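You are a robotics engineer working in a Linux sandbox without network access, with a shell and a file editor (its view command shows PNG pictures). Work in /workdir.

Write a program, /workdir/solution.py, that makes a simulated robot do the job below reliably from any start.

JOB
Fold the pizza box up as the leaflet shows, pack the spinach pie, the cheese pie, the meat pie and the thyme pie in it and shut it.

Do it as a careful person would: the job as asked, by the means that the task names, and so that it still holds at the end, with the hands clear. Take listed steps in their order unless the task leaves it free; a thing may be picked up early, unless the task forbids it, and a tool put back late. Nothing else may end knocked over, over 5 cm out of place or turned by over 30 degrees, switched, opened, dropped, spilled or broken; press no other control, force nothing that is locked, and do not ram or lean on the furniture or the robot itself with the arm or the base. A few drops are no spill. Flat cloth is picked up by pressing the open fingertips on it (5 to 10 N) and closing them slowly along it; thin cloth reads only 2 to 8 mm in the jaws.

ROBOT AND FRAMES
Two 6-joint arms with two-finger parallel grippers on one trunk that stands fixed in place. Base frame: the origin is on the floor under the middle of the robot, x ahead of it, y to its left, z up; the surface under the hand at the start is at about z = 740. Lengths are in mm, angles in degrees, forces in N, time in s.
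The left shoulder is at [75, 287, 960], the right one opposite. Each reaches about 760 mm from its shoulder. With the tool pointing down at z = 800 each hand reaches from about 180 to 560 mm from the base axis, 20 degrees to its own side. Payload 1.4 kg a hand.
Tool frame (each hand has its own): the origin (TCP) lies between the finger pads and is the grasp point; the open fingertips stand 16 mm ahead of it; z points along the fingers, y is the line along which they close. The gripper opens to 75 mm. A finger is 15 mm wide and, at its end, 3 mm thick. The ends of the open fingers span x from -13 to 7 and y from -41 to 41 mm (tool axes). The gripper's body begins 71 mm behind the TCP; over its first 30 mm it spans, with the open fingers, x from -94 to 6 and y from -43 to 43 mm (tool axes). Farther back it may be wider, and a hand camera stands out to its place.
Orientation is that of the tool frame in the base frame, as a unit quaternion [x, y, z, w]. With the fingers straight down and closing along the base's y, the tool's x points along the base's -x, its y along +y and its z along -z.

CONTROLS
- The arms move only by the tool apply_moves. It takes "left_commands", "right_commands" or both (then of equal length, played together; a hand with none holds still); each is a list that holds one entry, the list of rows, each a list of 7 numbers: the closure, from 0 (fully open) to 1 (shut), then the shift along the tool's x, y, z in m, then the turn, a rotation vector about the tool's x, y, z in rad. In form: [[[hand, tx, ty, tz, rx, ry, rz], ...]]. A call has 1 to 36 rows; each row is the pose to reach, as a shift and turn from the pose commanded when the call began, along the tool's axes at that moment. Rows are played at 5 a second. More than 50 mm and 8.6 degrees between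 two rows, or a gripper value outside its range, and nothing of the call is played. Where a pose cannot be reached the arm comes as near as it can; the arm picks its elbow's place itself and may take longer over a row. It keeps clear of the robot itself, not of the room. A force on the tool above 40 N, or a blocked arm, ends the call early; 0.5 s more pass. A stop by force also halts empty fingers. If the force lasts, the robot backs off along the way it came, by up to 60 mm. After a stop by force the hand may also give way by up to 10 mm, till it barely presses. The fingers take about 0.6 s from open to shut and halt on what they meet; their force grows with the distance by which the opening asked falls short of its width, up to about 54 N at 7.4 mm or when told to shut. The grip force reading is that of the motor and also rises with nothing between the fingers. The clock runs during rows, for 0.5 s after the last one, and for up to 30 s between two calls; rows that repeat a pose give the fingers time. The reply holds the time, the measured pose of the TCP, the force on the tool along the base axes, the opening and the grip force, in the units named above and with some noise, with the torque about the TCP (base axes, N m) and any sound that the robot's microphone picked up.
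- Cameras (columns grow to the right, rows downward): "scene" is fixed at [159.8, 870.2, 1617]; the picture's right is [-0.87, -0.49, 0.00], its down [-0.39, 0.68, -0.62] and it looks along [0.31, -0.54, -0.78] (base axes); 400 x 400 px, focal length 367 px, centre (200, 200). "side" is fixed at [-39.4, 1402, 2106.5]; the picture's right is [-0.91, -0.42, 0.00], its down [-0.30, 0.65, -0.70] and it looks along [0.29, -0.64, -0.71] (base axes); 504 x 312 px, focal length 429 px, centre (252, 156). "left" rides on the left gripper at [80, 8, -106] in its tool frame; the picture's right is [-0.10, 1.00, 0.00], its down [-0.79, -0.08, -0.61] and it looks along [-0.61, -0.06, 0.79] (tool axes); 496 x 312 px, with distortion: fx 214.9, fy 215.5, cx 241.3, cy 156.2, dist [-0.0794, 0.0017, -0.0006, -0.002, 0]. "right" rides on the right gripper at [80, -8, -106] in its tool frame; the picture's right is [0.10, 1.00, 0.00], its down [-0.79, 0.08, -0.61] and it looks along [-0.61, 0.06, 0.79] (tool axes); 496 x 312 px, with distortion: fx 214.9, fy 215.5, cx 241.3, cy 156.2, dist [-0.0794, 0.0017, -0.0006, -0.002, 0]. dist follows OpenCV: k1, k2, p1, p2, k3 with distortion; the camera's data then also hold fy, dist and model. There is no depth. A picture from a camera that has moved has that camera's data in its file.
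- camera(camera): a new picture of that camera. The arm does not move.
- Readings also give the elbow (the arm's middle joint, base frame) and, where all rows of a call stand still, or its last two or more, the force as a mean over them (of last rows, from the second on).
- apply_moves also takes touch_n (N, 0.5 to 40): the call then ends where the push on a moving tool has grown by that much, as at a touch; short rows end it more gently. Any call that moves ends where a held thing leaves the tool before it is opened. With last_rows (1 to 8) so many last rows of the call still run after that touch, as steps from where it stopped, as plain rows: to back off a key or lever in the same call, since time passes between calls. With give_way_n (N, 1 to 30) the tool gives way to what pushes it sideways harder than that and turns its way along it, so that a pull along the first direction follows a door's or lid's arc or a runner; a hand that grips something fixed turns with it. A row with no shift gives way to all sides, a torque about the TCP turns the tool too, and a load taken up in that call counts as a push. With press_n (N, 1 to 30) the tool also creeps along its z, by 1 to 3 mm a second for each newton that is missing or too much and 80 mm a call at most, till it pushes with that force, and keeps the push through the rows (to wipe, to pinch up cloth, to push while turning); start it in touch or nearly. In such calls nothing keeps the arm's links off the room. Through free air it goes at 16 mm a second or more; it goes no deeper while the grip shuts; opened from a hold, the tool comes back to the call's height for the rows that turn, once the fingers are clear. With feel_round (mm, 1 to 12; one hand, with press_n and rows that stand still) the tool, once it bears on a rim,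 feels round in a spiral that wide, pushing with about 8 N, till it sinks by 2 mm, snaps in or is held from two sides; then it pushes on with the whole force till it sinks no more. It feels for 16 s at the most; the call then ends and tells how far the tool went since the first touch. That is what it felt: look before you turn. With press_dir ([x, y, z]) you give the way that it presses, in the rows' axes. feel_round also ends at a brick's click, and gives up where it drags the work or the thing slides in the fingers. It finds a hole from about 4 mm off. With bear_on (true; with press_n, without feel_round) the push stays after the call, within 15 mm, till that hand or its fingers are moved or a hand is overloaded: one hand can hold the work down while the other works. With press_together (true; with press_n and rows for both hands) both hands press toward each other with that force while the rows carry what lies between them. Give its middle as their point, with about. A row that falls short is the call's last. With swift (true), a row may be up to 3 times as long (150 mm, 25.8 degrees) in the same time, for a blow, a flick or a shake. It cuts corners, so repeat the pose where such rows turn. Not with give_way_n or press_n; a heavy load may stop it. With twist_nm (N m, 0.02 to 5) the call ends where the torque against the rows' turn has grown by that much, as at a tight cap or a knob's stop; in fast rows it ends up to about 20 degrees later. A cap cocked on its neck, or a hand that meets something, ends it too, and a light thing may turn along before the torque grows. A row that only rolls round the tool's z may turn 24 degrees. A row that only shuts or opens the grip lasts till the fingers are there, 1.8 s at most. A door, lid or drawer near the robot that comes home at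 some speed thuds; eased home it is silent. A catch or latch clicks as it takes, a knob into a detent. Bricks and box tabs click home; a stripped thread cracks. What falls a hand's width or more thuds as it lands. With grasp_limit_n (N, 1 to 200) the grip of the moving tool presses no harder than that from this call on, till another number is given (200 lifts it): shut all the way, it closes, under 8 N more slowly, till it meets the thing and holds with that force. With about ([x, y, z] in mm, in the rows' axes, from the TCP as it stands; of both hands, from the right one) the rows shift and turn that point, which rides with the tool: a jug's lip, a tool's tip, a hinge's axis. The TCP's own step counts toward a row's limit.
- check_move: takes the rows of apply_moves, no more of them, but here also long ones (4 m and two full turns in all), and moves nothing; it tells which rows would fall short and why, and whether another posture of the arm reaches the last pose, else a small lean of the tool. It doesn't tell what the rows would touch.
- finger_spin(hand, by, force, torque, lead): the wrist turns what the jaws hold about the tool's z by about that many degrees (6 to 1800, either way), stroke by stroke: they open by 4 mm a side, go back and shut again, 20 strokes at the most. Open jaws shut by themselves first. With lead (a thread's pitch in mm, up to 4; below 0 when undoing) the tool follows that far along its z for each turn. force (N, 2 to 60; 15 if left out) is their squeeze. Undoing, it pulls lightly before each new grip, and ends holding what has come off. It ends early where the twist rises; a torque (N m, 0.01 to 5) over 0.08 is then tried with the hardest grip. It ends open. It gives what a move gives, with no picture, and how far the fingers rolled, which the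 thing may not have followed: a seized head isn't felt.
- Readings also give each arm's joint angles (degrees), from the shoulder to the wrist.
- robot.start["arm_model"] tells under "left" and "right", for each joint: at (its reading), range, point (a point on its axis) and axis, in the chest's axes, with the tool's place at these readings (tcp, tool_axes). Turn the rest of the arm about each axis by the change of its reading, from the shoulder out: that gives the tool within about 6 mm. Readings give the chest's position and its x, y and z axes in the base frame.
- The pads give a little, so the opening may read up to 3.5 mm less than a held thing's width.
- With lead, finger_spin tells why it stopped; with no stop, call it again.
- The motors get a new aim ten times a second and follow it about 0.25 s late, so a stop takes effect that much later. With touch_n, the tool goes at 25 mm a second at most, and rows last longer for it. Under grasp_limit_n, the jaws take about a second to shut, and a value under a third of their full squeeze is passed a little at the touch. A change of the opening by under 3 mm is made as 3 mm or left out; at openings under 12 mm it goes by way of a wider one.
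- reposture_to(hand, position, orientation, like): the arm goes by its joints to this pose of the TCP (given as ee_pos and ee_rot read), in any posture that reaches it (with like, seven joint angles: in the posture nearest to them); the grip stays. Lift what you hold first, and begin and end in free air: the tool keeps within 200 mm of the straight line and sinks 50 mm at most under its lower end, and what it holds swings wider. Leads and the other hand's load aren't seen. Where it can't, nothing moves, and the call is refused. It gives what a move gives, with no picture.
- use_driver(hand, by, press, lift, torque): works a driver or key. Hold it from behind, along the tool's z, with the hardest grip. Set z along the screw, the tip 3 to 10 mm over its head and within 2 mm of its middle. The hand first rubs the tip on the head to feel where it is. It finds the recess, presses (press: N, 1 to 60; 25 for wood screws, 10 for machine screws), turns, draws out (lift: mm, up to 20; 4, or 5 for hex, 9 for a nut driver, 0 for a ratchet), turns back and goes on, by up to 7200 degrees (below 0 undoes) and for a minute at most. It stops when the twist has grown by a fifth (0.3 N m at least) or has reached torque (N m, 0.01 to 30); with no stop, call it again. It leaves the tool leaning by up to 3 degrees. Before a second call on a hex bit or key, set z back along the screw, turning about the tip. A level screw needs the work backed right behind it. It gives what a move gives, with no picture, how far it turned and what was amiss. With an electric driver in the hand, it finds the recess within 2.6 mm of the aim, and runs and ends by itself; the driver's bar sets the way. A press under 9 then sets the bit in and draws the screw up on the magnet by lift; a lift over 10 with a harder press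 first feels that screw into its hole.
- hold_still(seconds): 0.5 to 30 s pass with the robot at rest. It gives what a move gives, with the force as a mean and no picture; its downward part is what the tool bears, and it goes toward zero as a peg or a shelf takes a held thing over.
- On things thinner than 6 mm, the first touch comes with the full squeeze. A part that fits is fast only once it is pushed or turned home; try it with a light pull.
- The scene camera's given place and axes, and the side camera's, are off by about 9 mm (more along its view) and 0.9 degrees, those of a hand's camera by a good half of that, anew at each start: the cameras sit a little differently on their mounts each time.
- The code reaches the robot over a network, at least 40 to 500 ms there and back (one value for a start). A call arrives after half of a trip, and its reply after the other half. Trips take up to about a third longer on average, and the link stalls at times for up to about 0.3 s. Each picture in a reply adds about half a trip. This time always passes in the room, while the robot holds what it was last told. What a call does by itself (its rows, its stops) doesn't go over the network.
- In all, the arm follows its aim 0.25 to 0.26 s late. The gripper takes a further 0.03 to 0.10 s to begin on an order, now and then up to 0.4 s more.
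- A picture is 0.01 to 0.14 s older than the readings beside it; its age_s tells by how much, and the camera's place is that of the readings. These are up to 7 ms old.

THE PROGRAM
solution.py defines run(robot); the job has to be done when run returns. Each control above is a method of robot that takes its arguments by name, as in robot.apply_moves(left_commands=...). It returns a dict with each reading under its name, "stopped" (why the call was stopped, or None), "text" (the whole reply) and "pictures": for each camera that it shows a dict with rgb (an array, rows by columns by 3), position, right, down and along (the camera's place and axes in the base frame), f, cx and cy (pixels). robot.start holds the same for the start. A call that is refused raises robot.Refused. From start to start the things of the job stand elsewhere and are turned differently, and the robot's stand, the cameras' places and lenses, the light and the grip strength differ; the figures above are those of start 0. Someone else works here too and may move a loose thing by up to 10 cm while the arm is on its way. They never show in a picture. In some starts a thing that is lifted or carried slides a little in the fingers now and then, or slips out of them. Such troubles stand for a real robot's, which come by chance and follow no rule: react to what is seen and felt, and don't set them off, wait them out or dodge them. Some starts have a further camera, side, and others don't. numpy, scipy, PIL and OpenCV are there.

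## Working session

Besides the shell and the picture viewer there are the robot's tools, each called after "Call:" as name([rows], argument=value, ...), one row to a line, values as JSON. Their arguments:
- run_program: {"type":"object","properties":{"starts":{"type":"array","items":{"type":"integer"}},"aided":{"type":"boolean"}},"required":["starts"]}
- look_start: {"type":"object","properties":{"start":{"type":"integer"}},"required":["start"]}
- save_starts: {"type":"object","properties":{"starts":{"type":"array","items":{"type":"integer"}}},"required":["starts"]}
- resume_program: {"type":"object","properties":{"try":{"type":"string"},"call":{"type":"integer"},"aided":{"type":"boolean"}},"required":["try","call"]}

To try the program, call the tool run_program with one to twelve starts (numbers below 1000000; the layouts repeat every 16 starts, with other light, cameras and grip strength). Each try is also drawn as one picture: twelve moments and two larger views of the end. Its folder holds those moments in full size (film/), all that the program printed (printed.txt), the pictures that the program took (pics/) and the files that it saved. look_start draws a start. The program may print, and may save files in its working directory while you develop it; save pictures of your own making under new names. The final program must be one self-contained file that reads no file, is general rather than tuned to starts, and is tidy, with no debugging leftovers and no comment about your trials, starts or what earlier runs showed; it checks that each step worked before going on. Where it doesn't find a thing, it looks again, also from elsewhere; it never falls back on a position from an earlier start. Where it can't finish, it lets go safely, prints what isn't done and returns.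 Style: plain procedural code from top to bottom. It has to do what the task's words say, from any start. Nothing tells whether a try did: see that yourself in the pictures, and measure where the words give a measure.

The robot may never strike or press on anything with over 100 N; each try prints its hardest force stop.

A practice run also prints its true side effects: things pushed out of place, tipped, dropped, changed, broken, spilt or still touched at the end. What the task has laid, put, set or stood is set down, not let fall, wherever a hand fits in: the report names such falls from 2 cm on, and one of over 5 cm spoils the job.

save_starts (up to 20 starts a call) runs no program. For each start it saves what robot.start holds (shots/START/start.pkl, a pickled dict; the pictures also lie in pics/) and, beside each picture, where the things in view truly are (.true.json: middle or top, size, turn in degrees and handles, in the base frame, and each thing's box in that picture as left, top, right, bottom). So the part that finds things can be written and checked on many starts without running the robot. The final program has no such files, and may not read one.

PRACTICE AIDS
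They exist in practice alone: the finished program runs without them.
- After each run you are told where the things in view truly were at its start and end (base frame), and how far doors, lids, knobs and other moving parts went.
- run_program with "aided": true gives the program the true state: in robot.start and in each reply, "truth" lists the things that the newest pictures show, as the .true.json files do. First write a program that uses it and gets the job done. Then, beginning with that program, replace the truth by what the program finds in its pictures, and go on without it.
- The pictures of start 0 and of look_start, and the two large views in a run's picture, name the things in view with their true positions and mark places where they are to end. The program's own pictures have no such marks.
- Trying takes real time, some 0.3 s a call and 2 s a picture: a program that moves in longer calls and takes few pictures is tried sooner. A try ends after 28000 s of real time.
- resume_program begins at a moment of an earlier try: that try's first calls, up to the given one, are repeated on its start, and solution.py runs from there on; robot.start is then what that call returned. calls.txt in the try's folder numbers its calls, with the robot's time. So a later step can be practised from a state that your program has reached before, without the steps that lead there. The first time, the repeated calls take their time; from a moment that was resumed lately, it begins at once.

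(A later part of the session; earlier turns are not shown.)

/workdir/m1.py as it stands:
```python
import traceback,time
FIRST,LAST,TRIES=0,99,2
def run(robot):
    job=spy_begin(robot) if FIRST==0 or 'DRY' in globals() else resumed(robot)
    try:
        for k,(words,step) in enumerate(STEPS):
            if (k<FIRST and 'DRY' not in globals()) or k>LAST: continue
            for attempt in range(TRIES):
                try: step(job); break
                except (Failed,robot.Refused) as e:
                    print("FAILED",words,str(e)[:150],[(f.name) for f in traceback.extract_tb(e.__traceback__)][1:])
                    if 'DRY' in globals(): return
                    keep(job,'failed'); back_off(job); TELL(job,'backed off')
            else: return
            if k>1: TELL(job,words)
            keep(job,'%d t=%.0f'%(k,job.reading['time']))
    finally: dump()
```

```bash
cd /workdir && wc -l src/*.py m1.py dry.py && cat src/00_head.py src/10_arm.py src/20_box.py
```

```text
    55 src/00_head.py
    74 src/10_arm.py
    98 src/20_box.py
   385 src/30_see.py
   259 src/40_move.py
   790 src/50_steps.py
   274 src/60_pies.py
   138 src/70_job.py
    96 src/80_dev.py
    17 m1.py
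    79 dry.py
  2265 total
"""Folds a pizza box from its flat blank, packs four pies into it and shuts it."""
import re
from types import SimpleNamespace

import cv2
import numpy as np
from scipy.spatial.transform import Rotation

TABLE = 740.0
HANDS = ("left", "right")
UP = np.array([0.0, 0.0, 1.0])


class Failed(Exception):
    """A step could not be done."""


# ---------------------------------------------------------------- small geometry

def turn(axis, degrees):
    x, y, z = axis
    c, s = np.cos(np.radians(degrees)), np.sin(np.radians(degrees))
    k = 1 - c
    return np.array([[c + x * x * k, x * y * k - z * s, x * z * k + y * s],
                     [y * x * k + z * s, c + y * y * k, y * z * k - x * s],
                     [z * x * k - y * s, z * y * k + x * s, c + z * z * k]])


def from_vector(degrees):
    size = np.linalg.norm(degrees)
    return turn(np.asarray(degrees) / size, size) if size > 1e-9 else np.eye(3)


def to_vector(R):
    return np.degrees(Rotation.from_matrix(R).as_rotvec())


def unit(v):
    v = np.asarray(v, float)
    return v / (np.linalg.norm(v, axis=-1, keepdims=True) + 1e-12)


def cross(a, b):
    return np.stack([a[..., 1] * b[..., 2] - a[..., 2] * b[..., 1],
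                     a[..., 2] * b[..., 0] - a[..., 0] * b[..., 2],
                     a[..., 0] * b[..., 1] - a[..., 1] * b[..., 0]], -1)


def tool_axes(z, y):
    """The tool's axes with the fingers along z, closing as nearly along y as may be."""
    z = unit(z)
    x = unit(cross(np.asarray(y, float), z))
    return np.array([x, cross(z, x), z]).T


# ---------------------------------------------------------------- the arms

JOINTS = [0, 1, 3, 4, 5, 6]
LINK_MASS = np.array([1.2, 0.8, 0.45, 0.4, 0.7])
# How an arm differs from its readings: joint offsets, joint scale, sag per N m,
# place and lean of its foot, place and lean of its camera.
OFFSET, SCALE, SAG, FOOT, MOUNT = slice(0, 6), slice(6, 12), slice(12, 16), slice(16, 22), slice(22, 28)
ARM_MEAN = np.r_[np.zeros(12), 0.0, 0.4, 0.6, 0.3, np.zeros(12)]
ARM_SPREAD = np.r_[[2.0] * 3, [3.0] * 3, [1.0] * 6, 0.2, 0.4, 0.6, 0.6, 9, 7, 4, 1, 1.2, 1, 4, 4, 4, 0.5, 0.5, 0.5]
MID_JOINTS = np.array([0, 20, 90, 60, 90, 0])


def make_arm(start, hand):
    model = start["arm_model"][hand]
    chest, axes = np.array(start["chest position"]), np.array(start["chest axes"]).T
    return SimpleNamespace(
        at=np.array(model["at"])[JOINTS], range=np.array(model["range"])[JOINTS],
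        points=np.array(model["point"])[JOINTS] @ axes.T + chest,
        axes=unit(np.array(model["axis"])[JOINTS] @ axes.T), tcp=axes @ model["tcp"] + chest,
        R=Rotation.from_matrix(axes @ np.array(model["tool_axes"]).T).as_matrix())


def forward(arm, q):
    """The tool's place and axes, and each joint's place and axis, at these joint angles."""
    R, t = np.eye(3), np.zeros(3)
    points, axes = np.empty((6, 3)), np.empty((6, 3))
    for i in range(6):
        points[i], axes[i] = R @ arm.points[i] + t, R @ arm.axes[i]
        R = R @ turn(arm.axes[i], q[i] - arm.at[i])
        t = points[i] - R @ arm.points[i]
    return R @ arm.tcp + t, R @ arm.R, points, axes


def weight_torques(p, R, points, axes):
    centres = np.vstack([(points[1:4] + points[2:5]) / 2, points[5], p + R @ [-40, 0, -80]])
    arms = [LINK_MASS[j - 1:] @ (centres[j - 1:] - points[j]) for j in range(1, 5)]
    return 9.81e-3 * (cross(np.array(arms), -UP) * axes[1:5]).sum(1)


def true_forward(arm, errors, q):
    """Where the tool truly is when the joints read q."""
    sag = np.r_[0, errors[SAG] * weight_torques(*forward(arm, q)), 0]
    p, R, points, axes = forward(arm, q + errors[OFFSET] + errors[SCALE] * (q - MID_JOINTS) / 100 + sag)
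    lean, foot = from_vector(errors[FOOT][3:]), arm.points[0]
    shift = foot + errors[FOOT][:3] - lean @ foot
    return lean @ p + shift, lean @ R, points @ lean.T + shift, axes @ lean.T


def error_effects(arm, errors, q, point):
    """Shift (mm) and turn (degrees) of a point on the tool for a unit of each of the arm's errors."""
    p, R, points, axes = true_forward(arm, errors, q)
    joint = np.vstack([np.radians(cross(axes, point - points)).T, axes.T])
    foot = np.eye(6)
    foot[:3, 3:] = np.radians(cross(np.eye(3), point - arm.points[0])).T
    return np.hstack([joint, joint * (q - MID_JOINTS) / 100, joint[:, 1:5] * weight_torques(p, R, points, axes),
                      foot, np.zeros((6, 6))])


def inverse(arm, errors, p, R, q):
    """Joint readings that bring the tool truly to a pose, and how far they fall short of it."""
    for _ in range(40):
        now, axes_now, points, axes = true_forward(arm, errors, q)
        miss = np.r_[p - now, 3.5 * to_vector(R @ axes_now.T)]
        if np.linalg.norm(miss) < 0.1:
            break
        J = np.vstack([np.radians(cross(axes, now - points)).T, 3.5 * axes.T])
        step = np.linalg.solve(J.T @ J + 0.005 * np.eye(6), J.T @ miss)
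        moved = np.clip(q + step * min(1, 25 / np.abs(step).max()), arm.range[:, 0] + 1, arm.range[:, 1] - 1)
        if np.abs(moved - q).max() < 0.005:
            break
        q = moved
    return q, np.linalg.norm(miss)


# ---------------------------------------------------------------- the blank
# Flat, in mm from the middle of its bottom: u across it, v along it toward the lid.

HALF_CARD = 1.5


def mirrored(points):
    return [(-u, v) for u, v in points[::-1]]


def symmetric(points):
    return points + mirrored(points)


SIDE = [(96.5, -98.3), (149.7, -98.3), (149.7, 98.3), (96.5, 98.3)]
BACK_EAR = [(98.8, 98.3), (147.9, 98.3), (147.9, 137.5), (138.3, 159), (98.8, 159)]
FRONT_EAR = [(u, -v) for u, v in BACK_EAR[::-1]]
WING = [(91.9, 163), (103, 167.6), (116.6, 180.4), (126.6, 195.6), (135, 212.6), (135, 326), (91.9, 341.6)]
INNER = [(36, -213.5), (38, -216.5), (68, -216.5), (70, -213.5), (90.6, -213.5), (93.4, -161.5)]
# Each panel: what it hangs on, a point of its crease, the crease's axis, its outline.
PANELS = {
    "bottom": (None, None, None, symmetric([(96.5, -101.6), (96.5, 101.6)])),
    "far side": ("bottom", (96.5, 0), (0, -1), SIDE),
    "near side": ("bottom", (-96.5, 0), (0, 1), mirrored(SIDE)),
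    "far front ear": ("far side", (123, -98.3), (-1, 0), FRONT_EAR),
    "near front ear": ("near side", (-123, -98.3), (-1, 0), mirrored(FRONT_EAR)),
    "far back ear": ("far side", (123, 98.3), (1, 0), BACK_EAR),
    "near back ear": ("near side", (-123, 98.3), (1, 0), mirrored(BACK_EAR)),
    "front": ("bottom", (0, -101.6), (-1, 0), symmetric([(96, -154.8), (96, -101.6)])),
    "top": ("front", (0, -154.8), (-1, 0), symmetric([(93.4, -161.5), (93.4, -154.8)])),
    "inner": ("top", (0, -161.5), (-1, 0), symmetric(INNER)),
    "back": ("bottom", (0, 101.6), (1, 0), symmetric([(95.5, 101.6), (95.5, 154.6)])),
    "lid": ("back", (0, 154.6), (1, 0), symmetric([(91.9, 154.6), (91.9, 348.2)])),
    "far wing": ("lid", (91.9, 270), (0, -1), WING),
    "near wing": ("lid", (-91.9, 270), (0, 1), mirrored(WING)),
    "flap": ("lid", (0, 348.2), (1, 0), symmetric([(85.7, 348.2), (74.4, 392.5)])),
}
NAMES = list(PANELS)
OUTLINES = [np.array(panel[3], float) for panel in PANELS.values()]
# The box's state: x, y and heading of its bottom, then the angle of each crease.
CREASE = {name: 2 + k for k, name in enumerate(NAMES) if k}


def hangs_on(name, other):
    return name is not None and (name == other or hangs_on(PANELS[name][0], other))


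CARRIES = np.array([[hangs_on(name, other) for other in NAMES[1:]] for name in NAMES], float)


def panel_frames(box):
    """For each panel the turn and shift that take it from the flat blank to its place."""
    R, t = np.empty((len(NAMES), 3, 3)), np.empty((len(NAMES), 3))
    R[0], t[0] = turn(UP, box[2]), (box[0], box[1], TABLE + HALF_CARD)
    for name, index in CREASE.items():
        parent, point, axis, _ = PANELS[name]
        k, j, point = index - 2, NAMES.index(parent), np.array([*point, 0.0])
        R[k] = R[j] @ turn((*axis, 0), box[index])
        t[k] = t[j] + R[j] @ point - R[k] @ point
    return R, t


def placed(frames, panel, local):
    return np.einsum("nij,nj->ni", frames[0][panel], local) + frames[1][panel]


def within(outline, points):
    a, b = outline[:, None], np.roll(outline, -1, 0)[:, None]
    spans = (a[..., 1] > points[:, 1]) != (b[..., 1] > points[:, 1])
    x = a[..., 0] + (points[:, 1] - a[..., 1]) * (b[..., 0] - a[..., 0]) / (b[..., 1] - a[..., 1] + 1e-12)
    return (spans & (points[:, 0] < x)).sum(0) % 2 == 1


def first_card(frames, eye, points):
    """On each ray from the eye through a point: how far (1 at the point) the first card lies, and which."""
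    nearest, which = np.full(len(points), np.inf), np.full(len(points), -1)
    for k, outline in enumerate(OUTLINES):
        origin, rays = (eye - frames[1][k]) @ frames[0][k], (points - eye) @ frames[0][k]
        for face in (-HALF_CARD, HALF_CARD):
            far = (face - origin[2]) / (rays[:, 2] + 1e-12)
            met = (far > 0) & (far < nearest) & within(outline, origin[:2] + far[:, None] * rays[:, :2])
            nearest[met], which[met] = far[met], k
    return nearest, which


def edge_points(spacing):
    rows = []
    for k, outline in enumerate(OUTLINES):
        for a, b in zip(outline, np.roll(outline, -1, 0)):
            count = int(np.linalg.norm(b - a) / spacing)
            rows += [(k, *(a + (b - a) * (i + 0.5) / count), 0, *unit(b - a), 0) for i in range(count)]
    rows = np.array(rows)
    return rows[:, 0].astype(int), rows[:, 1:4], rows[:, 4:7]


EDGE_PANEL, EDGE_POINT, EDGE_WAY = edge_points(5.0)
```

```bash
cd /workdir && cat src/30_see.py
```

```text
# ---------------------------------------------------------------- seeing
# One estimate with its covariance holds the box, both arms' errors and the fixed cameras' errors.

BOX = slice(0, 17)
PART = {"left": slice(17, 45), "right": slice(45, 73), "scene": slice(73, 79), "side": slice(79, 85)}
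FIXED_SPREAD = np.array([8, 8, 8, 0.7, 0.7, 0.7])
PICTURE_SPREAD = np.array([0.6, 0.6, 0.6, 0.15, 0.15, 0.2])
TIP_CORNER = np.array([[6.5, -40.0, 15.0], [6.5, 40.0, 15.0]])


def project(view, points):
    d = (points - view.eye) @ view.R
    x, y = d[..., 0] / np.maximum(d[..., 2], 1), d[..., 1] / np.maximum(d[..., 2], 1)
    k1, k2, p1, p2, k3 = view.dist
    r2 = np.minimum(x * x + y * y, 4)
    radial = 1 + r2 * (k1 + r2 * (k2 + r2 * k3))
    u = x * radial + 2 * p1 * x * y + p2 * (r2 + 2 * x * x)
    v = y * radial + 2 * p2 * x * y + p1 * (r2 + 2 * y * y)
    return np.stack([u, v], -1) * view.focal + view.centre, d[..., 2]


def sample(image, pixels):
    pixels = pixels.astype(np.float32)
    return cv2.remap(image, pixels[..., 0], pixels[..., 1], cv2.INTER_LINEAR,
                     borderMode=cv2.BORDER_CONSTANT, borderValue=(np.nan,) * 3)


def make_view(job, camera, picture):
    rgb = cv2.GaussianBlur(picture["rgb"].astype(np.float32), (0, 0), 0.6)
    light, tan = rgb.max(2), (rgb[..., 0] - rgb[..., 2]) / (rgb[..., 0] + rgb[..., 2] + 10)
    bright = light > 0.6 * np.percentile(light, 97)
    view = SimpleNamespace(
        camera=camera, rgb=rgb, light=light, tan=tan, white=np.median(rgb[bright & (tan <= np.percentile(tan[bright], 25))], 0),
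        told_eye=np.array(picture["position"]), dist=picture.get("dist", np.zeros(5)),
        told_R=Rotation.from_matrix(np.array([picture[k] for k in ("right", "down", "along")]).T).as_matrix(),
        focal=np.array([picture["f"], picture.get("fy", picture["f"])]),
        centre=np.array([picture["cx"], picture["cy"]]), q={hand: job.q[hand].copy() for hand in HANDS},
        opening={hand: job.reading[hand + "_opening"] for hand in HANDS})
    aim_view(job, view, job.x)
    return view


def aim_view(job, view, x, jitter=np.zeros(6)):
    """Sets where the camera truly was, given the estimate x."""
    errors = x[PART[view.camera]]
    if view.camera in HANDS:
        arm, q = job.arm[view.camera], view.q[view.camera]
        told_p, told_R = forward(arm, q)[:2]
        view.tool_p, view.tool_R = true_forward(arm, errors, q)[:2]
        view.eye = view.tool_p + view.tool_R @ ((view.told_eye - told_p) @ told_R + errors[MOUNT][:3])
        view.R = view.tool_R @ from_vector(errors[MOUNT][3:]) @ told_R.T @ view.told_R
    else:
        view.eye, view.R = view.told_eye + errors[:3], from_vector(errors[3:]) @ view.told_R
    view.eye, view.R = view.eye + jitter[:3], from_vector(jitter[3:]) @ view.R


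def camera_effects(job, view, x):
    """Shift and turn of the camera for a unit of each number of the estimate."""
    effects = np.zeros((6, len(x)))
    if view.camera in HANDS:
        own = error_effects(job.arm[view.camera], x[PART[view.camera]], view.q[view.camera], view.eye)
        own[:, MOUNT] = np.kron(np.eye(2), view.tool_R)
        effects[:, PART[view.camera]] = own
    else:
        effects[:, PART[view.camera]] = np.eye(6)
    return effects


def pixel_slopes(view, points, normals):
    """Pixels that each point moves along its normal for a mm along each axis."""
    here = project(view, points)[0]
    return np.stack([((project(view, points + 0.1 * step)[0] - here) * normals).sum(1) * 10 for step in np.eye(3)], 1)


def camera_rows(view, points, slopes):
    return -np.hstack([slopes, np.radians(cross(points - view.eye, slopes))])


def box_rows(frames, panel, points, slopes):
    pivots = placed(frames, np.arange(1, len(NAMES)), np.array([(*PANELS[n][1], 0) for n in NAMES[1:]], float))
    axes = np.einsum("nij,nj->ni", frames[0][1:], np.array([(*PANELS[n][2], 0) for n in NAMES[1:]], float))
    folds = (cross(axes, points[:, None] - pivots) * slopes[:, None]).sum(2) * CARRIES[panel]
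    heading = (cross(UP, points - frames[1][0]) * slopes).sum(1)
    return np.c_[slopes[:, :2], np.radians(heading), np.radians(folds)]


def arm_capsules(job, hand, q):
    p, R, points, _ = true_forward(job.arm[hand], job.x[PART[hand]], q)
    tool = np.array([[-44, 0, -200], [-44, 0, -90], [-40, 0, -60], [0, 0, 0], [-20, 0, -100], [85, 0, -105]]) @ R.T + p
    return [(points[0], points[1], 60), (points[1], points[2], 55), (points[2], points[3], 55),
            (points[3], points[4], 55), (tool[0], tool[1], 50), (tool[2], tool[3], 45), (tool[4], tool[5], 20)]


def behind_arms(job, view, points):
    hidden = np.zeros(len(points), bool)
    rays, far = unit(points - view.eye), np.linalg.norm(points - view.eye, axis=1)
    for hand in HANDS:
        for a, b, radius in arm_capsules(job, hand, view.q[hand])[:3 if hand == view.camera else 7]:
            centres = np.linspace(a, b, 8) - view.eye
            along = np.clip(rays @ centres.T, 0, far[:, None])
            hidden |= ((centres ** 2).sum(1) - 2 * along * (rays @ centres.T) + along ** 2 < radius ** 2).any(1)
    return hidden


def seen_edges(job, view, frames):
    """Points of the box's outline against its background, with their pixels and outward normals."""
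    k = EDGE_PANEL
    points = placed(frames, k, EDGE_POINT)
    way = np.einsum("nij,nj->ni", frames[0][k], EDGE_WAY)
    face = frames[0][k][:, :, 2]
    out = unit(cross(points - view.eye, way))
    out *= np.sign((out * cross(way, face)).sum(1))[:, None]
    points = points + HALF_CARD * face * np.sign((out * face).sum(1))[:, None]
    pixels, depth = project(view, points)
    height, width = view.tan.shape
    ok = (depth > 40) & (pixels > 3).all(1) & (pixels < (width - 4, height - 4)).all(1)
    for gap in (1.0, 6.0):
        ok[ok] = np.isinf(first_card(frames, view.eye, points[ok] + gap * out[ok])[0])
    ok[ok] = ~behind_arms(job, view, points[ok])
    ok &= ~behind_fingers(view, pixels[:, None])[:, 0]
    k, points, way, out, pixels = k[ok], points[ok], way[ok], out[ok], pixels[ok]
    normals = unit((project(view, points + way)[0] - pixels)[:, ::-1] * (1, -1))
    normals *= np.sign(((project(view, points + out)[0] - pixels) * normals).sum(1))[:, None]
    return k, points, pixels, normals


def find_edges(view, pixels, normals, reach):
    """How far along each normal the card's colour ends, and whether it is seen to."""
    steps = np.arange(-np.max(reach) - 3, np.max(reach) + 3.01, 0.5)
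    line = pixels[:, None] + steps[None, :, None] * normals[:, None]
    tan, light = sample(view.tan, line), sample(view.light, line)
    fall = np.nan_to_num(tan[:, :-12] + tan[:, 2:-10] - tan[:, 12:] - tan[:, 10:-2]) / 2
    fall[~(np.minimum(light[:, :-12], light[:, 12:]) > 65) | (np.abs(steps[6:-6]) > reach[:, None])] = 0
    best, rows = np.argmax(np.minimum(fall, 0.16 + 0.1 * fall) - 0.04 * np.abs(steps[6:-6]) / reach[:, None], 1), np.arange(len(fall))
    part = tan[rows[:, None], best[:, None] + np.arange(13)]
    share = np.clip((part - part[:, -1:]) / (part[:, :1] - part[:, -1:] + 1e-6), 0, 1)
    shift = steps[best] + (share.sum(1) - 0.5) * 0.5
    return np.nan_to_num(shift), (fall[rows, best] > 0.09) & np.isfinite(shift)


def fit_views(job, views, reaches=(24, 24, 16, 10, 6, 4, 3, 3)):
    """Fits the estimate to the box's edges in these views. Gives it, its covariance and the share of edges met."""
    size, extra = len(job.x), 6 * len(views)
    prior = np.r_[job.x, np.zeros(extra)]
    P = np.diag(np.r_[np.zeros(size), np.tile(PICTURE_SPREAD ** 2, len(views))])
    P[:size, :size] = job.P
    known = np.linalg.inv(P)
    x, fitted = prior.copy(), P
    for reach in reaches:
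        frames, blocks = panel_frames(x[BOX]), []
        for i, view in enumerate(views):
            own = slice(size + 6 * i, size + 6 * i + 6)
            aim_view(job, view, x[:size], x[own])
            panel, points, pixels, normals = seen_edges(job, view, frames)
            if not len(panel):
                continue
            slopes = pixel_slopes(view, points, normals)
            J = np.zeros((len(panel), len(x)))
            J[:, own] = camera_rows(view, points, slopes)
            J[:, :size] = J[:, own] @ camera_effects(job, view, x[:size])
            J[:, BOX] = box_rows(frames, panel, points, slopes)
            window = np.clip(3 * np.sqrt(((J @ P) * J).sum(1)), 3, reach)
            shift, found = find_edges(view, pixels, normals, window)
            noise = np.hypot(0.4, 0.5 * np.linalg.norm(slopes, axis=1))
            lit = (sample(view.light, pixels[:, None] + np.array([[-3], [3]]) * normals[:, None]) > 65).all(1)
            blocks.append((J, shift, found, np.maximum(noise, window / 6), panel, lit))
        if not blocks:
            return job.x, job.P, np.zeros((len(NAMES), 2))
        J, shift, found, noise, panel, lit = (np.concatenate(part) for part in zip(*blocks))
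        step = np.zeros(len(x))
        for _ in range(6):
            weight = found / (noise ** 2 + (shift - J @ step) ** 2 / 2) / 6
            info = known + J.T @ (J * weight[:, None])
            step = np.linalg.solve(info, J.T @ (weight * shift) + known @ (prior - x))
        x, fitted = x + step, np.linalg.inv(info)
    met = found & (np.abs(shift - J @ step) < 2.5 * noise)
    counts = np.c_[np.bincount(panel, met, len(NAMES)), np.bincount(panel, lit | met, len(NAMES))]
    for i, view in enumerate(views):
        aim_view(job, view, x[:size], x[size + 6 * i:size + 6 * i + 6])
    return x[:size], fitted[:size, :size], counts


def card_covered(job, view, box):
    """How many more of the pixels that the box would cover in a view have the card's colour than have not."""
    points = placed(panel_frames(box), EDGE_PANEL, EDGE_POINT)
    pixels, depth = project(view, points)
    shape = np.zeros(view.light.shape, np.uint8)
    for k in np.unique(EDGE_PANEL[depth > 20]):
        outline = np.round(8 * pixels[(EDGE_PANEL == k) & (depth > 20)]).astype(np.int32)
        cv2.fillPoly(shape, [outline], 1, shift=3)
    rgb = view.rgb[shape > 0] / view.white
    return (card_colour(np.log((rgb[:, 0] + 0.05) / (rgb[:, 2] + 0.05))) * (rgb.max(1) > 0.25)).sum()


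def card_colour(warmth):
    return np.clip((warmth - 0.24) / 0.1, -1, 1)


def measure(job, rows, misses, noise):
    """Takes linear measurements into the estimate."""
    rows = np.atleast_2d(rows)
    gain = job.P @ rows.T @ np.linalg.inv(rows @ job.P @ rows.T + np.diag(np.ones(len(rows)) * noise ** 2))
    job.x = job.x + gain @ np.atleast_1d(misses)
    job.P = job.P - gain @ rows @ job.P
    job.P = (job.P + job.P.T) / 2


def fingertip_pixels(view):
    """The ends of the two open fingers in a hand's picture, or None where they don't stand out."""
    tips = []
    for left, right in ((140, 215), (265, 345)):
        light = cv2.resize(view.light[95:200, left:right], None, fx=4, fy=4, interpolation=cv2.INTER_LINEAR)
        level, dark = np.percentile(light[:240], 70), np.percentile(light[320:], 25)
        for _ in range(2):
            labels = cv2.connectedComponents((light < min((level + dark) / 2, dark + 60)).astype(np.uint8))[1]
            if not labels[340:].any():
                return None
            finger = labels == np.bincount(labels[340:][labels[340:] > 0]).argmax()
            top = np.nonzero(finger.any(1))[0][0]
            if not 16 <= top < 300 or not 12 < finger[top + 6].sum() < 32 or not 40 < finger[top + 60].sum() < 100:
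                return None
            column = np.nonzero(finger[top + 6])[0].mean()
            level = np.median(light[top - 16:top - 8, max(int(column) - 12, 0):int(column) + 12])
        tips.append(((column + 0.5) / 4 - 0.5 + left, top / 4 - 0.5 + 95))
    return np.array(tips) if 100 < tips[1][0] - tips[0][0] < 142 else None


def learn_mount(job, view):
    """Learns from the fingertips in its picture how a hand's camera sits on the hand."""
    tips = fingertip_pixels(view) if view.opening[view.camera] > 74 else None
    if tips is None:
        return False
    aim_view(job, view, job.x)
    points = np.repeat(TIP_CORNER @ view.tool_R.T + view.tool_p, 2, 0)
    normals = np.tile(np.eye(2), (2, 1))
    rows = np.zeros((4, len(job.x)))
    rows[:, PART[view.camera]][:, MOUNT] = \
        camera_rows(view, points, pixel_slopes(view, points, normals)) @ np.kron(np.eye(2), view.tool_R)
    measure(job, rows, (tips - project(view, points[::2])[0]).ravel(), 0.6)
    return True


def loosen(job, index, spread, value=None):
    """Lets a number of the box's state be less sure, or sets it anew."""
    if value is not None:
        job.x[index] = value
        job.P[index, :] = job.P[:, index] = 0
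    job.P[index, index] += spread ** 2


def behind_fingers(view, pixels):
    """Which pixels of a hand's picture show that hand."""
    mask = np.zeros(view.light.shape, np.uint8)
    if view.camera in HANDS:
        for side in (-1, 1):
            corners = np.array([(x, side * (view.opening[view.camera] / 2 + out), z) for z, xs, outs in
                                ((19, (-5, 9), (-3, 7)), (-60, (-78, 9), (-4, 30))) for x in xs for out in outs])
            outline = project(view, corners @ view.tool_R.T + view.tool_p)[0]
            cv2.fillConvexPoly(mask, cv2.convexHull(outline.astype(np.int32)), 1)
        mask[235:] = 1
    return ~(sample(mask.astype(np.float32), pixels) < 0.5)


def from_above(job, view, low, high, cell, height):
    """A view laid flat on a level plane, its colours given as shares of the table's."""
    grid = np.stack(np.meshgrid(*(np.arange(a, b, cell) for a, b in zip(low, high)), indexing="ij"), -1)
    points = np.concatenate([grid, np.full((*grid.shape[:2], 1), TABLE + height)], -1)
    pixels, depth = project(view, points)
    hidden = behind_fingers(view, pixels) | behind_arms(job, view, points.reshape(-1, 3)).reshape(depth.shape)
    rgb = np.nan_to_num(sample(view.rgb, pixels)) / view.white
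    return SimpleNamespace(grid=grid, cell=cell, known=(depth > 50) & ~hidden, rgb=rgb, light=rgb.max(2),
                           warmth=np.log((rgb[..., 0] + 0.05) / (rgb[..., 2] + 0.05)))


def drawn(outlines, cell, radius):
    """A square stencil with these outlines filled."""
    shape = np.zeros((2 * int(radius / cell) + 1,) * 2, np.uint8)
    for outline in outlines:
        corners = (outline / cell + len(shape) // 2)[:, ::-1]
        cv2.fillPoly(shape, [np.round(corners * 16).astype(np.int32)], 1, shift=4)
    return shape.astype(np.float32)


def mean_under(values, stencil):
    return cv2.filter2D(values.astype(np.float32), -1, stencil / stencil.sum(), borderType=cv2.BORDER_CONSTANT)


def disc(radius):
    return cv2.getStructuringElement(cv2.MORPH_ELLIPSE, (2 * int(radius) + 1,) * 2)


def standing_out(values, shape, inward, outward):
    """How much higher (1 at most) values of -1 to 1 are so many cells inside a shape's edge than outside it."""
    inside, outside = shape - cv2.erode(shape, disc(inward)), cv2.dilate(shape, disc(outward)) - shape
    return (mean_under(values, inside) - mean_under(values, outside)) / 2


def best_match(plan, headings, score_at):
    """The x, y and heading with the highest score, and that score."""
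    best = (np.zeros(3), -1.0)
    for heading in headings:
        score = score_at(turn(UP, heading)[:2, :2].T)
        at = np.unravel_index(score.argmax(), score.shape)
        if score[at] > best[1]:
            best = (np.r_[plan.grid[at], heading], float(score[at]))
    return best


def find_box(job, view):
    """The box's likeliest x, y and heading in a view, folded as it is, and how well it fits there (1 at best)."""
    plan = from_above(job, view, (-100, -600), (1000, 1100), 5.0, 0)
    card = np.where(plan.known & (plan.light > 0.3), card_colour(plan.warmth), 0)
    frames = panel_frames(np.r_[0, 0, 0, job.x[3:17]])
    corners = [outline @ R[:, :2].T + t - TABLE * UP for R, t, outline in zip(*frames, OUTLINES)]
    slant = (job.x[:2] - view.eye[:2]) / (view.eye[2] - TABLE)

    def score_at(R):
        shape = drawn([part[:, :2] @ R + part[:, 2:] * slant for part in corners], plan.cell, 450)
        return standing_out(card, shape, 12, 6)

    return best_match(plan, job.x[2] + np.arange(-60, 61, 2.0), score_at)


# ---------------------------------------------------------------- the tray and the pies

def rounded(corners, radius):
    ring = radius * np.array([(np.cos(a), np.sin(a)) for a in np.radians(np.arange(0, 360, 15))])
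    return cv2.convexHull((np.array(corners)[:, None] + ring).reshape(-1, 2).astype(np.float32))[:, 0]


def oblong(x, y):
    return [(x, y), (-x, y), (-x, -y), (x, -y)]


TRAY = rounded(oblong(75, 85), 10)
TRAY_FLOOR, PIE_HEIGHT = 4.0, 18.0
TRIANGLE = np.array([turn(UP, a)[:2, :2] @ (35, y) for a in (0, 120, 240) for y in (-6, 6)])
# Each pie: its outline, the turn after which that repeats, its size at foot and top, the colour of its middle.
PIES = {
    "spinach": (TRIANGLE, 120, (1.0, 0.72), (0.77, 0.58, 0.3)),
    "cheese": (rounded([(0, 0)], 26), 0, (0.88, 0.98), (0.88, 0.78, 0.56)),
    "meat": (rounded(oblong(15, 15), 11), 90, (0.92, 0.98), (0.45, 0.26, 0.17)),
    "thyme": (rounded([(0, 0)], 26), 0, (0.88, 0.98), (0.32, 0.3, 0.18)),
}


def find_tray(job, view, near, reach):
    """The dark tray's likeliest x, y and heading near a point, and how well it fits there (1 at best)."""
    plan = from_above(job, view, near - reach - 150, near + reach + 150, max(2.0, reach / 100), 9)
    dark = plan.known * np.clip((0.42 - plan.light) / 0.15, -1, 1) * (plan.rgb[..., 0] - plan.rgb[..., 2] < 0.1)

    def score_at(R):
        return standing_out(dark, drawn([TRAY @ R], plan.cell, 160), 12 / plan.cell, 12 / plan.cell)

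    place, _ = best_match(plan, np.arange(0, 180, 6.0), score_at)
    return best_match(plan, place[2] + np.arange(-5, 5.1, 1.0), score_at)


def find_pie(job, view, name, near, reach, floor):
    """A pie's likeliest x, y and heading near a point, and how well its shape and filling fit there (1 at best)."""
    outline, period, (foot, top), colour = PIES[name]
    for cell, span in ((2.0, reach), (1.0, 9)):
        plan = from_above(job, view, near - span - 80, near + span + 80, cell, floor)
        warmth = np.where(plan.known, plan.warmth, np.median(plan.warmth[plan.known]) if plan.known.any() else 0)
        warmth = cv2.blur(np.clip(100 * warmth, 0, 255).astype(np.uint8), (3, 3))
        crust = np.minimum((warmth - 16.0 - cv2.medianBlur(warmth, 2 * int(55 / cell) + 1)) / 10,
                           (plan.rgb[..., 0] - plan.rgb[..., 2] - 0.09) / 0.05)
        crust = np.clip(crust, -1, 1) * plan.known
        nearer = PIE_HEIGHT / (view.eye[2] - TABLE - floor - PIE_HEIGHT)
        lean = (near - view.eye[:2]) * nearer
        tint = np.stack([mean_under(plan.rgb[..., k], drawn([rounded([lean], 11)], cell, 80)) for k in range(3)], -1)
        unlike = np.log((tint + 0.05) / np.add(colour, 0.05))
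        unlike = np.linalg.norm(unlike - 0.65 * unlike.mean(2, keepdims=True), axis=2)
        unlike = cv2.erode(np.maximum(3 * (unlike - 0.12), 0), disc(3 / cell))
        unlike += 9 * (np.abs(plan.grid - near).max(2) > span)

        def score_at(R):
            hull = rounded(np.vstack([foot * outline @ R, top * (1 + nearer) * outline @ R + lean]), 0)
            return standing_out(crust, drawn([hull], cell, 80), 8 / cell, 8 / cell) - unlike

        place, score = best_match(plan, np.arange(0, period + 1, 4 * cell), score_at)
        if score < 0:
            break
        near = place[:2]
    return place, score
```

```bash
cd /workdir && cat src/40_move.py
```

```text
# ---------------------------------------------------------------- moving
# Poses are true ones; the estimate of the arm's errors turns them into commands.

TIP = np.array([2.0, 0.0, 16.0])
STIFFNESS = np.array([160.0, 80.0, 80.0, 12.0, 10.5, 11.0])
TRUNK = (np.array([-150.0, -430.0, 800.0]), np.array([152.0, 430.0, 850.0]))
TRAY_BLOCK = np.array([87.0, 97.0, 24.0])


def begin(robot):
    start = robot.start
    job = SimpleNamespace(robot=robot, arm={hand: make_arm(start, hand) for hand in HANDS},
                          q={}, aim={}, told={}, grip={}, clicks=0, tray=None, tray_home=None, tray_slid=False, packed={})
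    job.x = np.r_[np.zeros(17), ARM_MEAN, ARM_MEAN, np.zeros(12)]
    job.P = np.diag(np.r_[30, 30, 4, [0.2] * 14, ARM_SPREAD, ARM_SPREAD, FIXED_SPREAD, FIXED_SPREAD] ** 2)
    note(job, start)
    for hand in HANDS:
        resume(job, hand)
        job.grip[hand] = start[hand + "_opening"]
    return job


def note(job, reply):
    job.reading = reply
    for hand in HANDS:
        q = np.array(reply[hand + "_joint angles"])[JOINTS]
        p, R, points, axes = forward(job.arm[hand], q)
        J = np.radians(cross(axes, p - points)).T
        job.q[hand] = q + J.T @ np.linalg.solve(J @ J.T + 4 * np.eye(3), reply[hand + "_ee_pos"] - p)


def resume(job, hand):
    """Takes the pose that the arm has for the one commanded, as at the start or after a stop."""
    job.aim[hand] = job.q[hand].copy()
    job.told[hand] = forward(job.arm[hand], job.q[hand])[:2]


def pose(job, hand):
    return true_forward(job.arm[hand], job.x[PART[hand]], job.q[hand])[:2]


def aimed_pose(job, hand):
    return true_forward(job.arm[hand], job.x[PART[hand]], job.aim[hand])[:2]


def opening_of(job, hand):
    return job.reading[hand + "_opening"]


def force_on(job, hand):
    return np.array(job.reading.get(hand + "_mean force", job.reading[hand + "_wrist_force"]))


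def solve(job, hand, p, R, q=None):
    """The joint readings for a pose, or None if it is out of reach."""
    q, miss = inverse(job.arm[hand], job.x[PART[hand]], p, R, job.aim[hand] if q is None else q)
    return q if miss < 1 else None


def hand_points(opening):
    """Points on the hand behind its fingertips, in tool axes."""
    points = [(x, y, z) for x in (6, -44, -94) for y in (-43, 0, 43) for z in (-71, -101)]
    points += [(x, side * (opening / 2 + out), -60) for side in (-1, 1) for x, out in ((6, 20), (-35, 15), (-72, 8))]
    points += [(92, y, z) for y in (-22, 22) for z in (-92, -122)] + [(45, 0, -112)]
    points += [(-44 + 40 * np.cos(a), 40 * np.sin(a), z) for a in np.arange(6) * np.pi / 3 for z in (-140, -190)]
    return np.array(points)


def from_block(points, low, high):
    return np.linalg.norm(np.maximum(np.maximum(low - points, points - high), 0), axis=-1).min()


def from_capsule(points, a, b, radius):
    share = np.clip((points - a) @ (b - a) / ((b - a) @ (b - a)), 0, 1)
    return np.linalg.norm(points - a - share[:, None] * (b - a), axis=1).min() - radius


def from_card(frames, points):
    return min(from_block((points - t) @ R, (*outline.min(0), -HALF_CARD), (*outline.max(0), HALF_CARD))
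               for R, t, outline in zip(*frames, OUTLINES))


def from_tray(place, points):
    return from_block((points - (*place[:2], TABLE)) @ turn(UP, place[2]), -TRAY_BLOCK, TRAY_BLOCK)


def clearance(job, hand, q, opening, frames, tips=False):
    """The room (mm) left between a hand and the robot, the table, the tray and the box."""
    p, R, joints, _ = true_forward(job.arm[hand], job.x[PART[hand]], q)
    points = hand_points(opening)
    if tips:
        points = np.vstack([points, [(x, y * opening / 2, z) for x, z in ((2, 16), (-25, -15)) for y in (-1, 1)]])
    points = points @ R.T + p
    other = HANDS[hand == "left"]
    room = [from_block(points, *TRUNK) - 25, from_block(joints[3:5], *TRUNK) - 70, points[:, 2].min() - TABLE - 8,
            from_capsule(points, joints[0] - 70 * UP, joints[1], 70), from_capsule(points, joints[1], joints[2], 55),
            from_card(frames, points) - 6]
    room += [from_capsule(points, a, b, radius + 20) for a, b, radius in arm_capsules(job, other, job.q[other])]
    if job.tray is not None:
        room.append(from_tray(job.tray, points) - 8)
    return min(room)


def ease(job, hand, poses):
    """How much room and joint travel is left over a list of (place, axes, opening); below 0 it can't be done."""
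    q, least, limits, frames = MID_JOINTS * 1.0, np.inf, job.arm[hand].range, panel_frames(job.x[BOX])
    for p, R, opening in poses:
        q = solve(job, hand, p, R, q)
        if q is None:
            return -np.inf
        travel_left = min((q - limits[:, 0]).min() - 3, (limits[:, 1] - q).min() - 3, (q[2] - 25) / 2)
        least = min(least, 2 * travel_left, clearance(job, hand, q, opening, frames))
        if least < 0:
            break
    return least


def choose(job, hand, styles, poses_of, enough=20):
    """The first of the styles whose poses leave enough room, else the roomiest that can be done, else None."""
    best, most = None, 0
    for style in styles:
        room = ease(job, hand, poses_of(style))
        if room >= enough:
            return style
        if room >= most:
            best, most = style, room
    return best


def downward(job, hand, point, lean, roll):
    """Tool axes with the fingers leaning out from the arm's foot toward a point, rolled about their length."""
    away = point - job.arm[hand].points[0]
    return turn(UP, np.degrees(np.arctan2(away[1], away[0]))) @ turn((0, 1, 0), -lean) @ turn(UP, roll) \
        @ np.diag([-1.0, 1.0, -1.0])


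def play(job, hand, steps, sliding=False, **options):
    """Plays a list of (joint readings, opening) as rows. Gives why it was stopped, or None.
    With sliding, card is meant to slide between the jaws, and the rows go on after a stop for that."""
    steps = list(steps)
    while steps:
        (p0, R0), rows = job.told[hand], []
        for q, opening in steps[:36]:
            p, R = forward(job.arm[hand], q)[:2]
            rows.append([float(np.clip(1 - opening / 75, 0, 1)), *((p - p0) @ R0 / 1000).tolist(),
                         *np.radians(to_vector(R0.T @ R)).tolist()])
            if np.linalg.norm(rows[-1][4:]) > 2.5:
                break
        commands = {hand + "_commands": [rows]}
        verdict = job.robot.check_move(**commands)["text"]
        if "fall short" in verdict:
            raise Failed(verdict)
        reply = job.robot.apply_moves(**commands, **options)
        note(job, reply)
        job.clicks += sum(line.count("click") for line in reply["text"].splitlines() if line.startswith("heard"))
        job.told[hand], job.aim[hand], job.grip[hand] = (p, R), q, opening
        done = len(rows)
        if reply["stopped"]:
            for each in HANDS:
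                resume(job, each)
            row = re.search(r"row (\d+).*left the tool", reply["stopped"])
            if not (sliding and row):
                return reply["stopped"]
            done = min(int(row[1]), done) - 1
            steps[done:done + 1] = [(q, steps[done][1]) for q in joint_steps(job.arm[hand], job.aim[hand], steps[done][0])]
        steps = steps[done:]
    return None


def follow(job, hand, way, speed=10.0, spin=4.0, rest=1, **options):
    """Goes along straight lines through the poses of way, each (place, axes, opening)."""
    q, (p0, R0), steps = job.aim[hand], aimed_pose(job, hand), []
    for p, R, opening in way:
        swing = to_vector(R @ R0.T)
        count = int(max(np.linalg.norm(p - p0) / speed, np.linalg.norm(swing) / spin)) + 1
        for share in np.arange(1, count + 1) / count:
            q = solve(job, hand, p0 + share * (p - p0), from_vector(share * swing) @ R0, q)
            if q is None:
                raise Failed("a pose is out of the %s arm's reach" % hand)
            steps.append((q, opening))
        p0, R0 = p, R
    return play(job, hand, steps + steps[-1:] * rest, **options)


def joint_steps(arm, q0, q):
    poses = [forward(arm, q0 + share * (q - q0))[:2] for share in np.linspace(0, 1, 11)]
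    pace = max(max(np.linalg.norm(b[0] - a[0]) / 38, np.linalg.norm(to_vector(b[1] @ a[1].T)) / 7.5)
               for a, b in zip(poses, poses[1:]))
    count = int(10 * pace) + 1
    return [q0 + (q - q0) * (i + 1) / count for i in range(count)]


def travel(job, hand, p, R, opening):
    """Goes by the joints through free air, as high and as far out as it must."""
    if np.abs(job.aim[hand] - job.q[hand]).max() > 2:
        resume(job, hand)
    q0, q = job.aim[hand], solve(job, hand, p, R, MID_JOINTS * 1.0)
    if q is None:
        raise Failed("a pose is out of the %s arm's reach" % hand)
    frames, wide = panel_frames(job.x[BOX]), max(opening, job.grip[hand])
    needed = min(15, *(clearance(job, hand, end, wide, frames, True) - 3 for end in (q0, q)))
    paths = []
    for rise, out in ((0, 0), (6, 0), (12, 0), (4, 15), (20, 0), (12, 15), (8, 30), (30, 0), (20, 30), (42, 0)):
        lift = np.array([0, 0.6 * out - rise, -out, 0.6 * rise + 0.4 * out, 0, 0])
        stops = np.clip([q0, q0 + lift, q + lift, q] if rise else [q0, q], *(job.arm[hand].range + (1, -1)).T)
        path = [step for a, b in zip(stops, stops[1:]) for step in joint_steps(job.arm[hand], a, b)]
        paths.append((min(clearance(job, hand, step, wide, frames, True) for step in path), path))
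        if paths[-1][0] >= needed:
            break
    room, path = max(paths, key=lambda option: option[0])
    if room < min(needed, 0) - 5:
        raise Failed("the %s hand has no free way" % hand)
    if play(job, hand, [(step, opening) for step in path + path[-1:] * 2]):
        raise Failed("the %s hand was stopped on its way" % hand)


def bearing(job, hand, p, R, force, point):
    """The pose to command so that the soft arm rests at (p, R) and pushes with this force at the point."""
    q = solve(job, hand, p, R)
    if q is None:
        raise Failed("a pose is out of the %s arm's reach" % hand)
    arm, errors = job.arm[hand], job.x[PART[hand]]
    points, axes = true_forward(arm, errors, q)[2:]
    give = np.degrees(cross(axes, point - points) @ force / 1000 / STIFFNESS)
    return true_forward(arm, errors, q + give * min(1, 21 / (np.abs(give).max() + 1e-9)))[:2]


def pressing(job, hand, p, R, newtons, point):
    """As bearing, for a push down that spares the soft wrist as far as friction allows."""
    line = point - (p + R @ (-44, 0, -190))
    slant = line[:2] / -line[2]
    slant *= min(1, 0.2 / (np.linalg.norm(slant) + 1e-9))
    return bearing(job, hand, p, R, newtons * np.r_[slant, -1], point)


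def settle(job, hand, p, R, opening, tries=2, within=1.0):
    """Takes out what the joints' friction leaves between the tool and a pose."""
    for _ in range(tries):
        now, axes = pose(job, hand)
        if np.linalg.norm(now - p) < within and np.linalg.norm(to_vector(R @ axes.T)) < 0.6 * within:
            break
        aim, aim_axes = aimed_pose(job, hand)
        follow(job, hand, [(aim + p - now, R @ axes.T @ aim_axes, opening)])


def nudge(job, hand, step, **options):
    """Shifts the commanded pose slowly, keeping whatever it makes up for."""
    p, R = aimed_pose(job, hand)
    return follow(job, hand, [(p + step, R, job.grip[hand])], speed=4, **options)


def move_jaws(job, hand, opening, rest, **options):
    return follow(job, hand, [(*aimed_pose(job, hand), opening)], rest=rest, **options)


def look(job, *cameras):
    return [make_view(job, camera, job.robot.camera(camera=camera)["pictures"][camera]) for camera in cameras]
```

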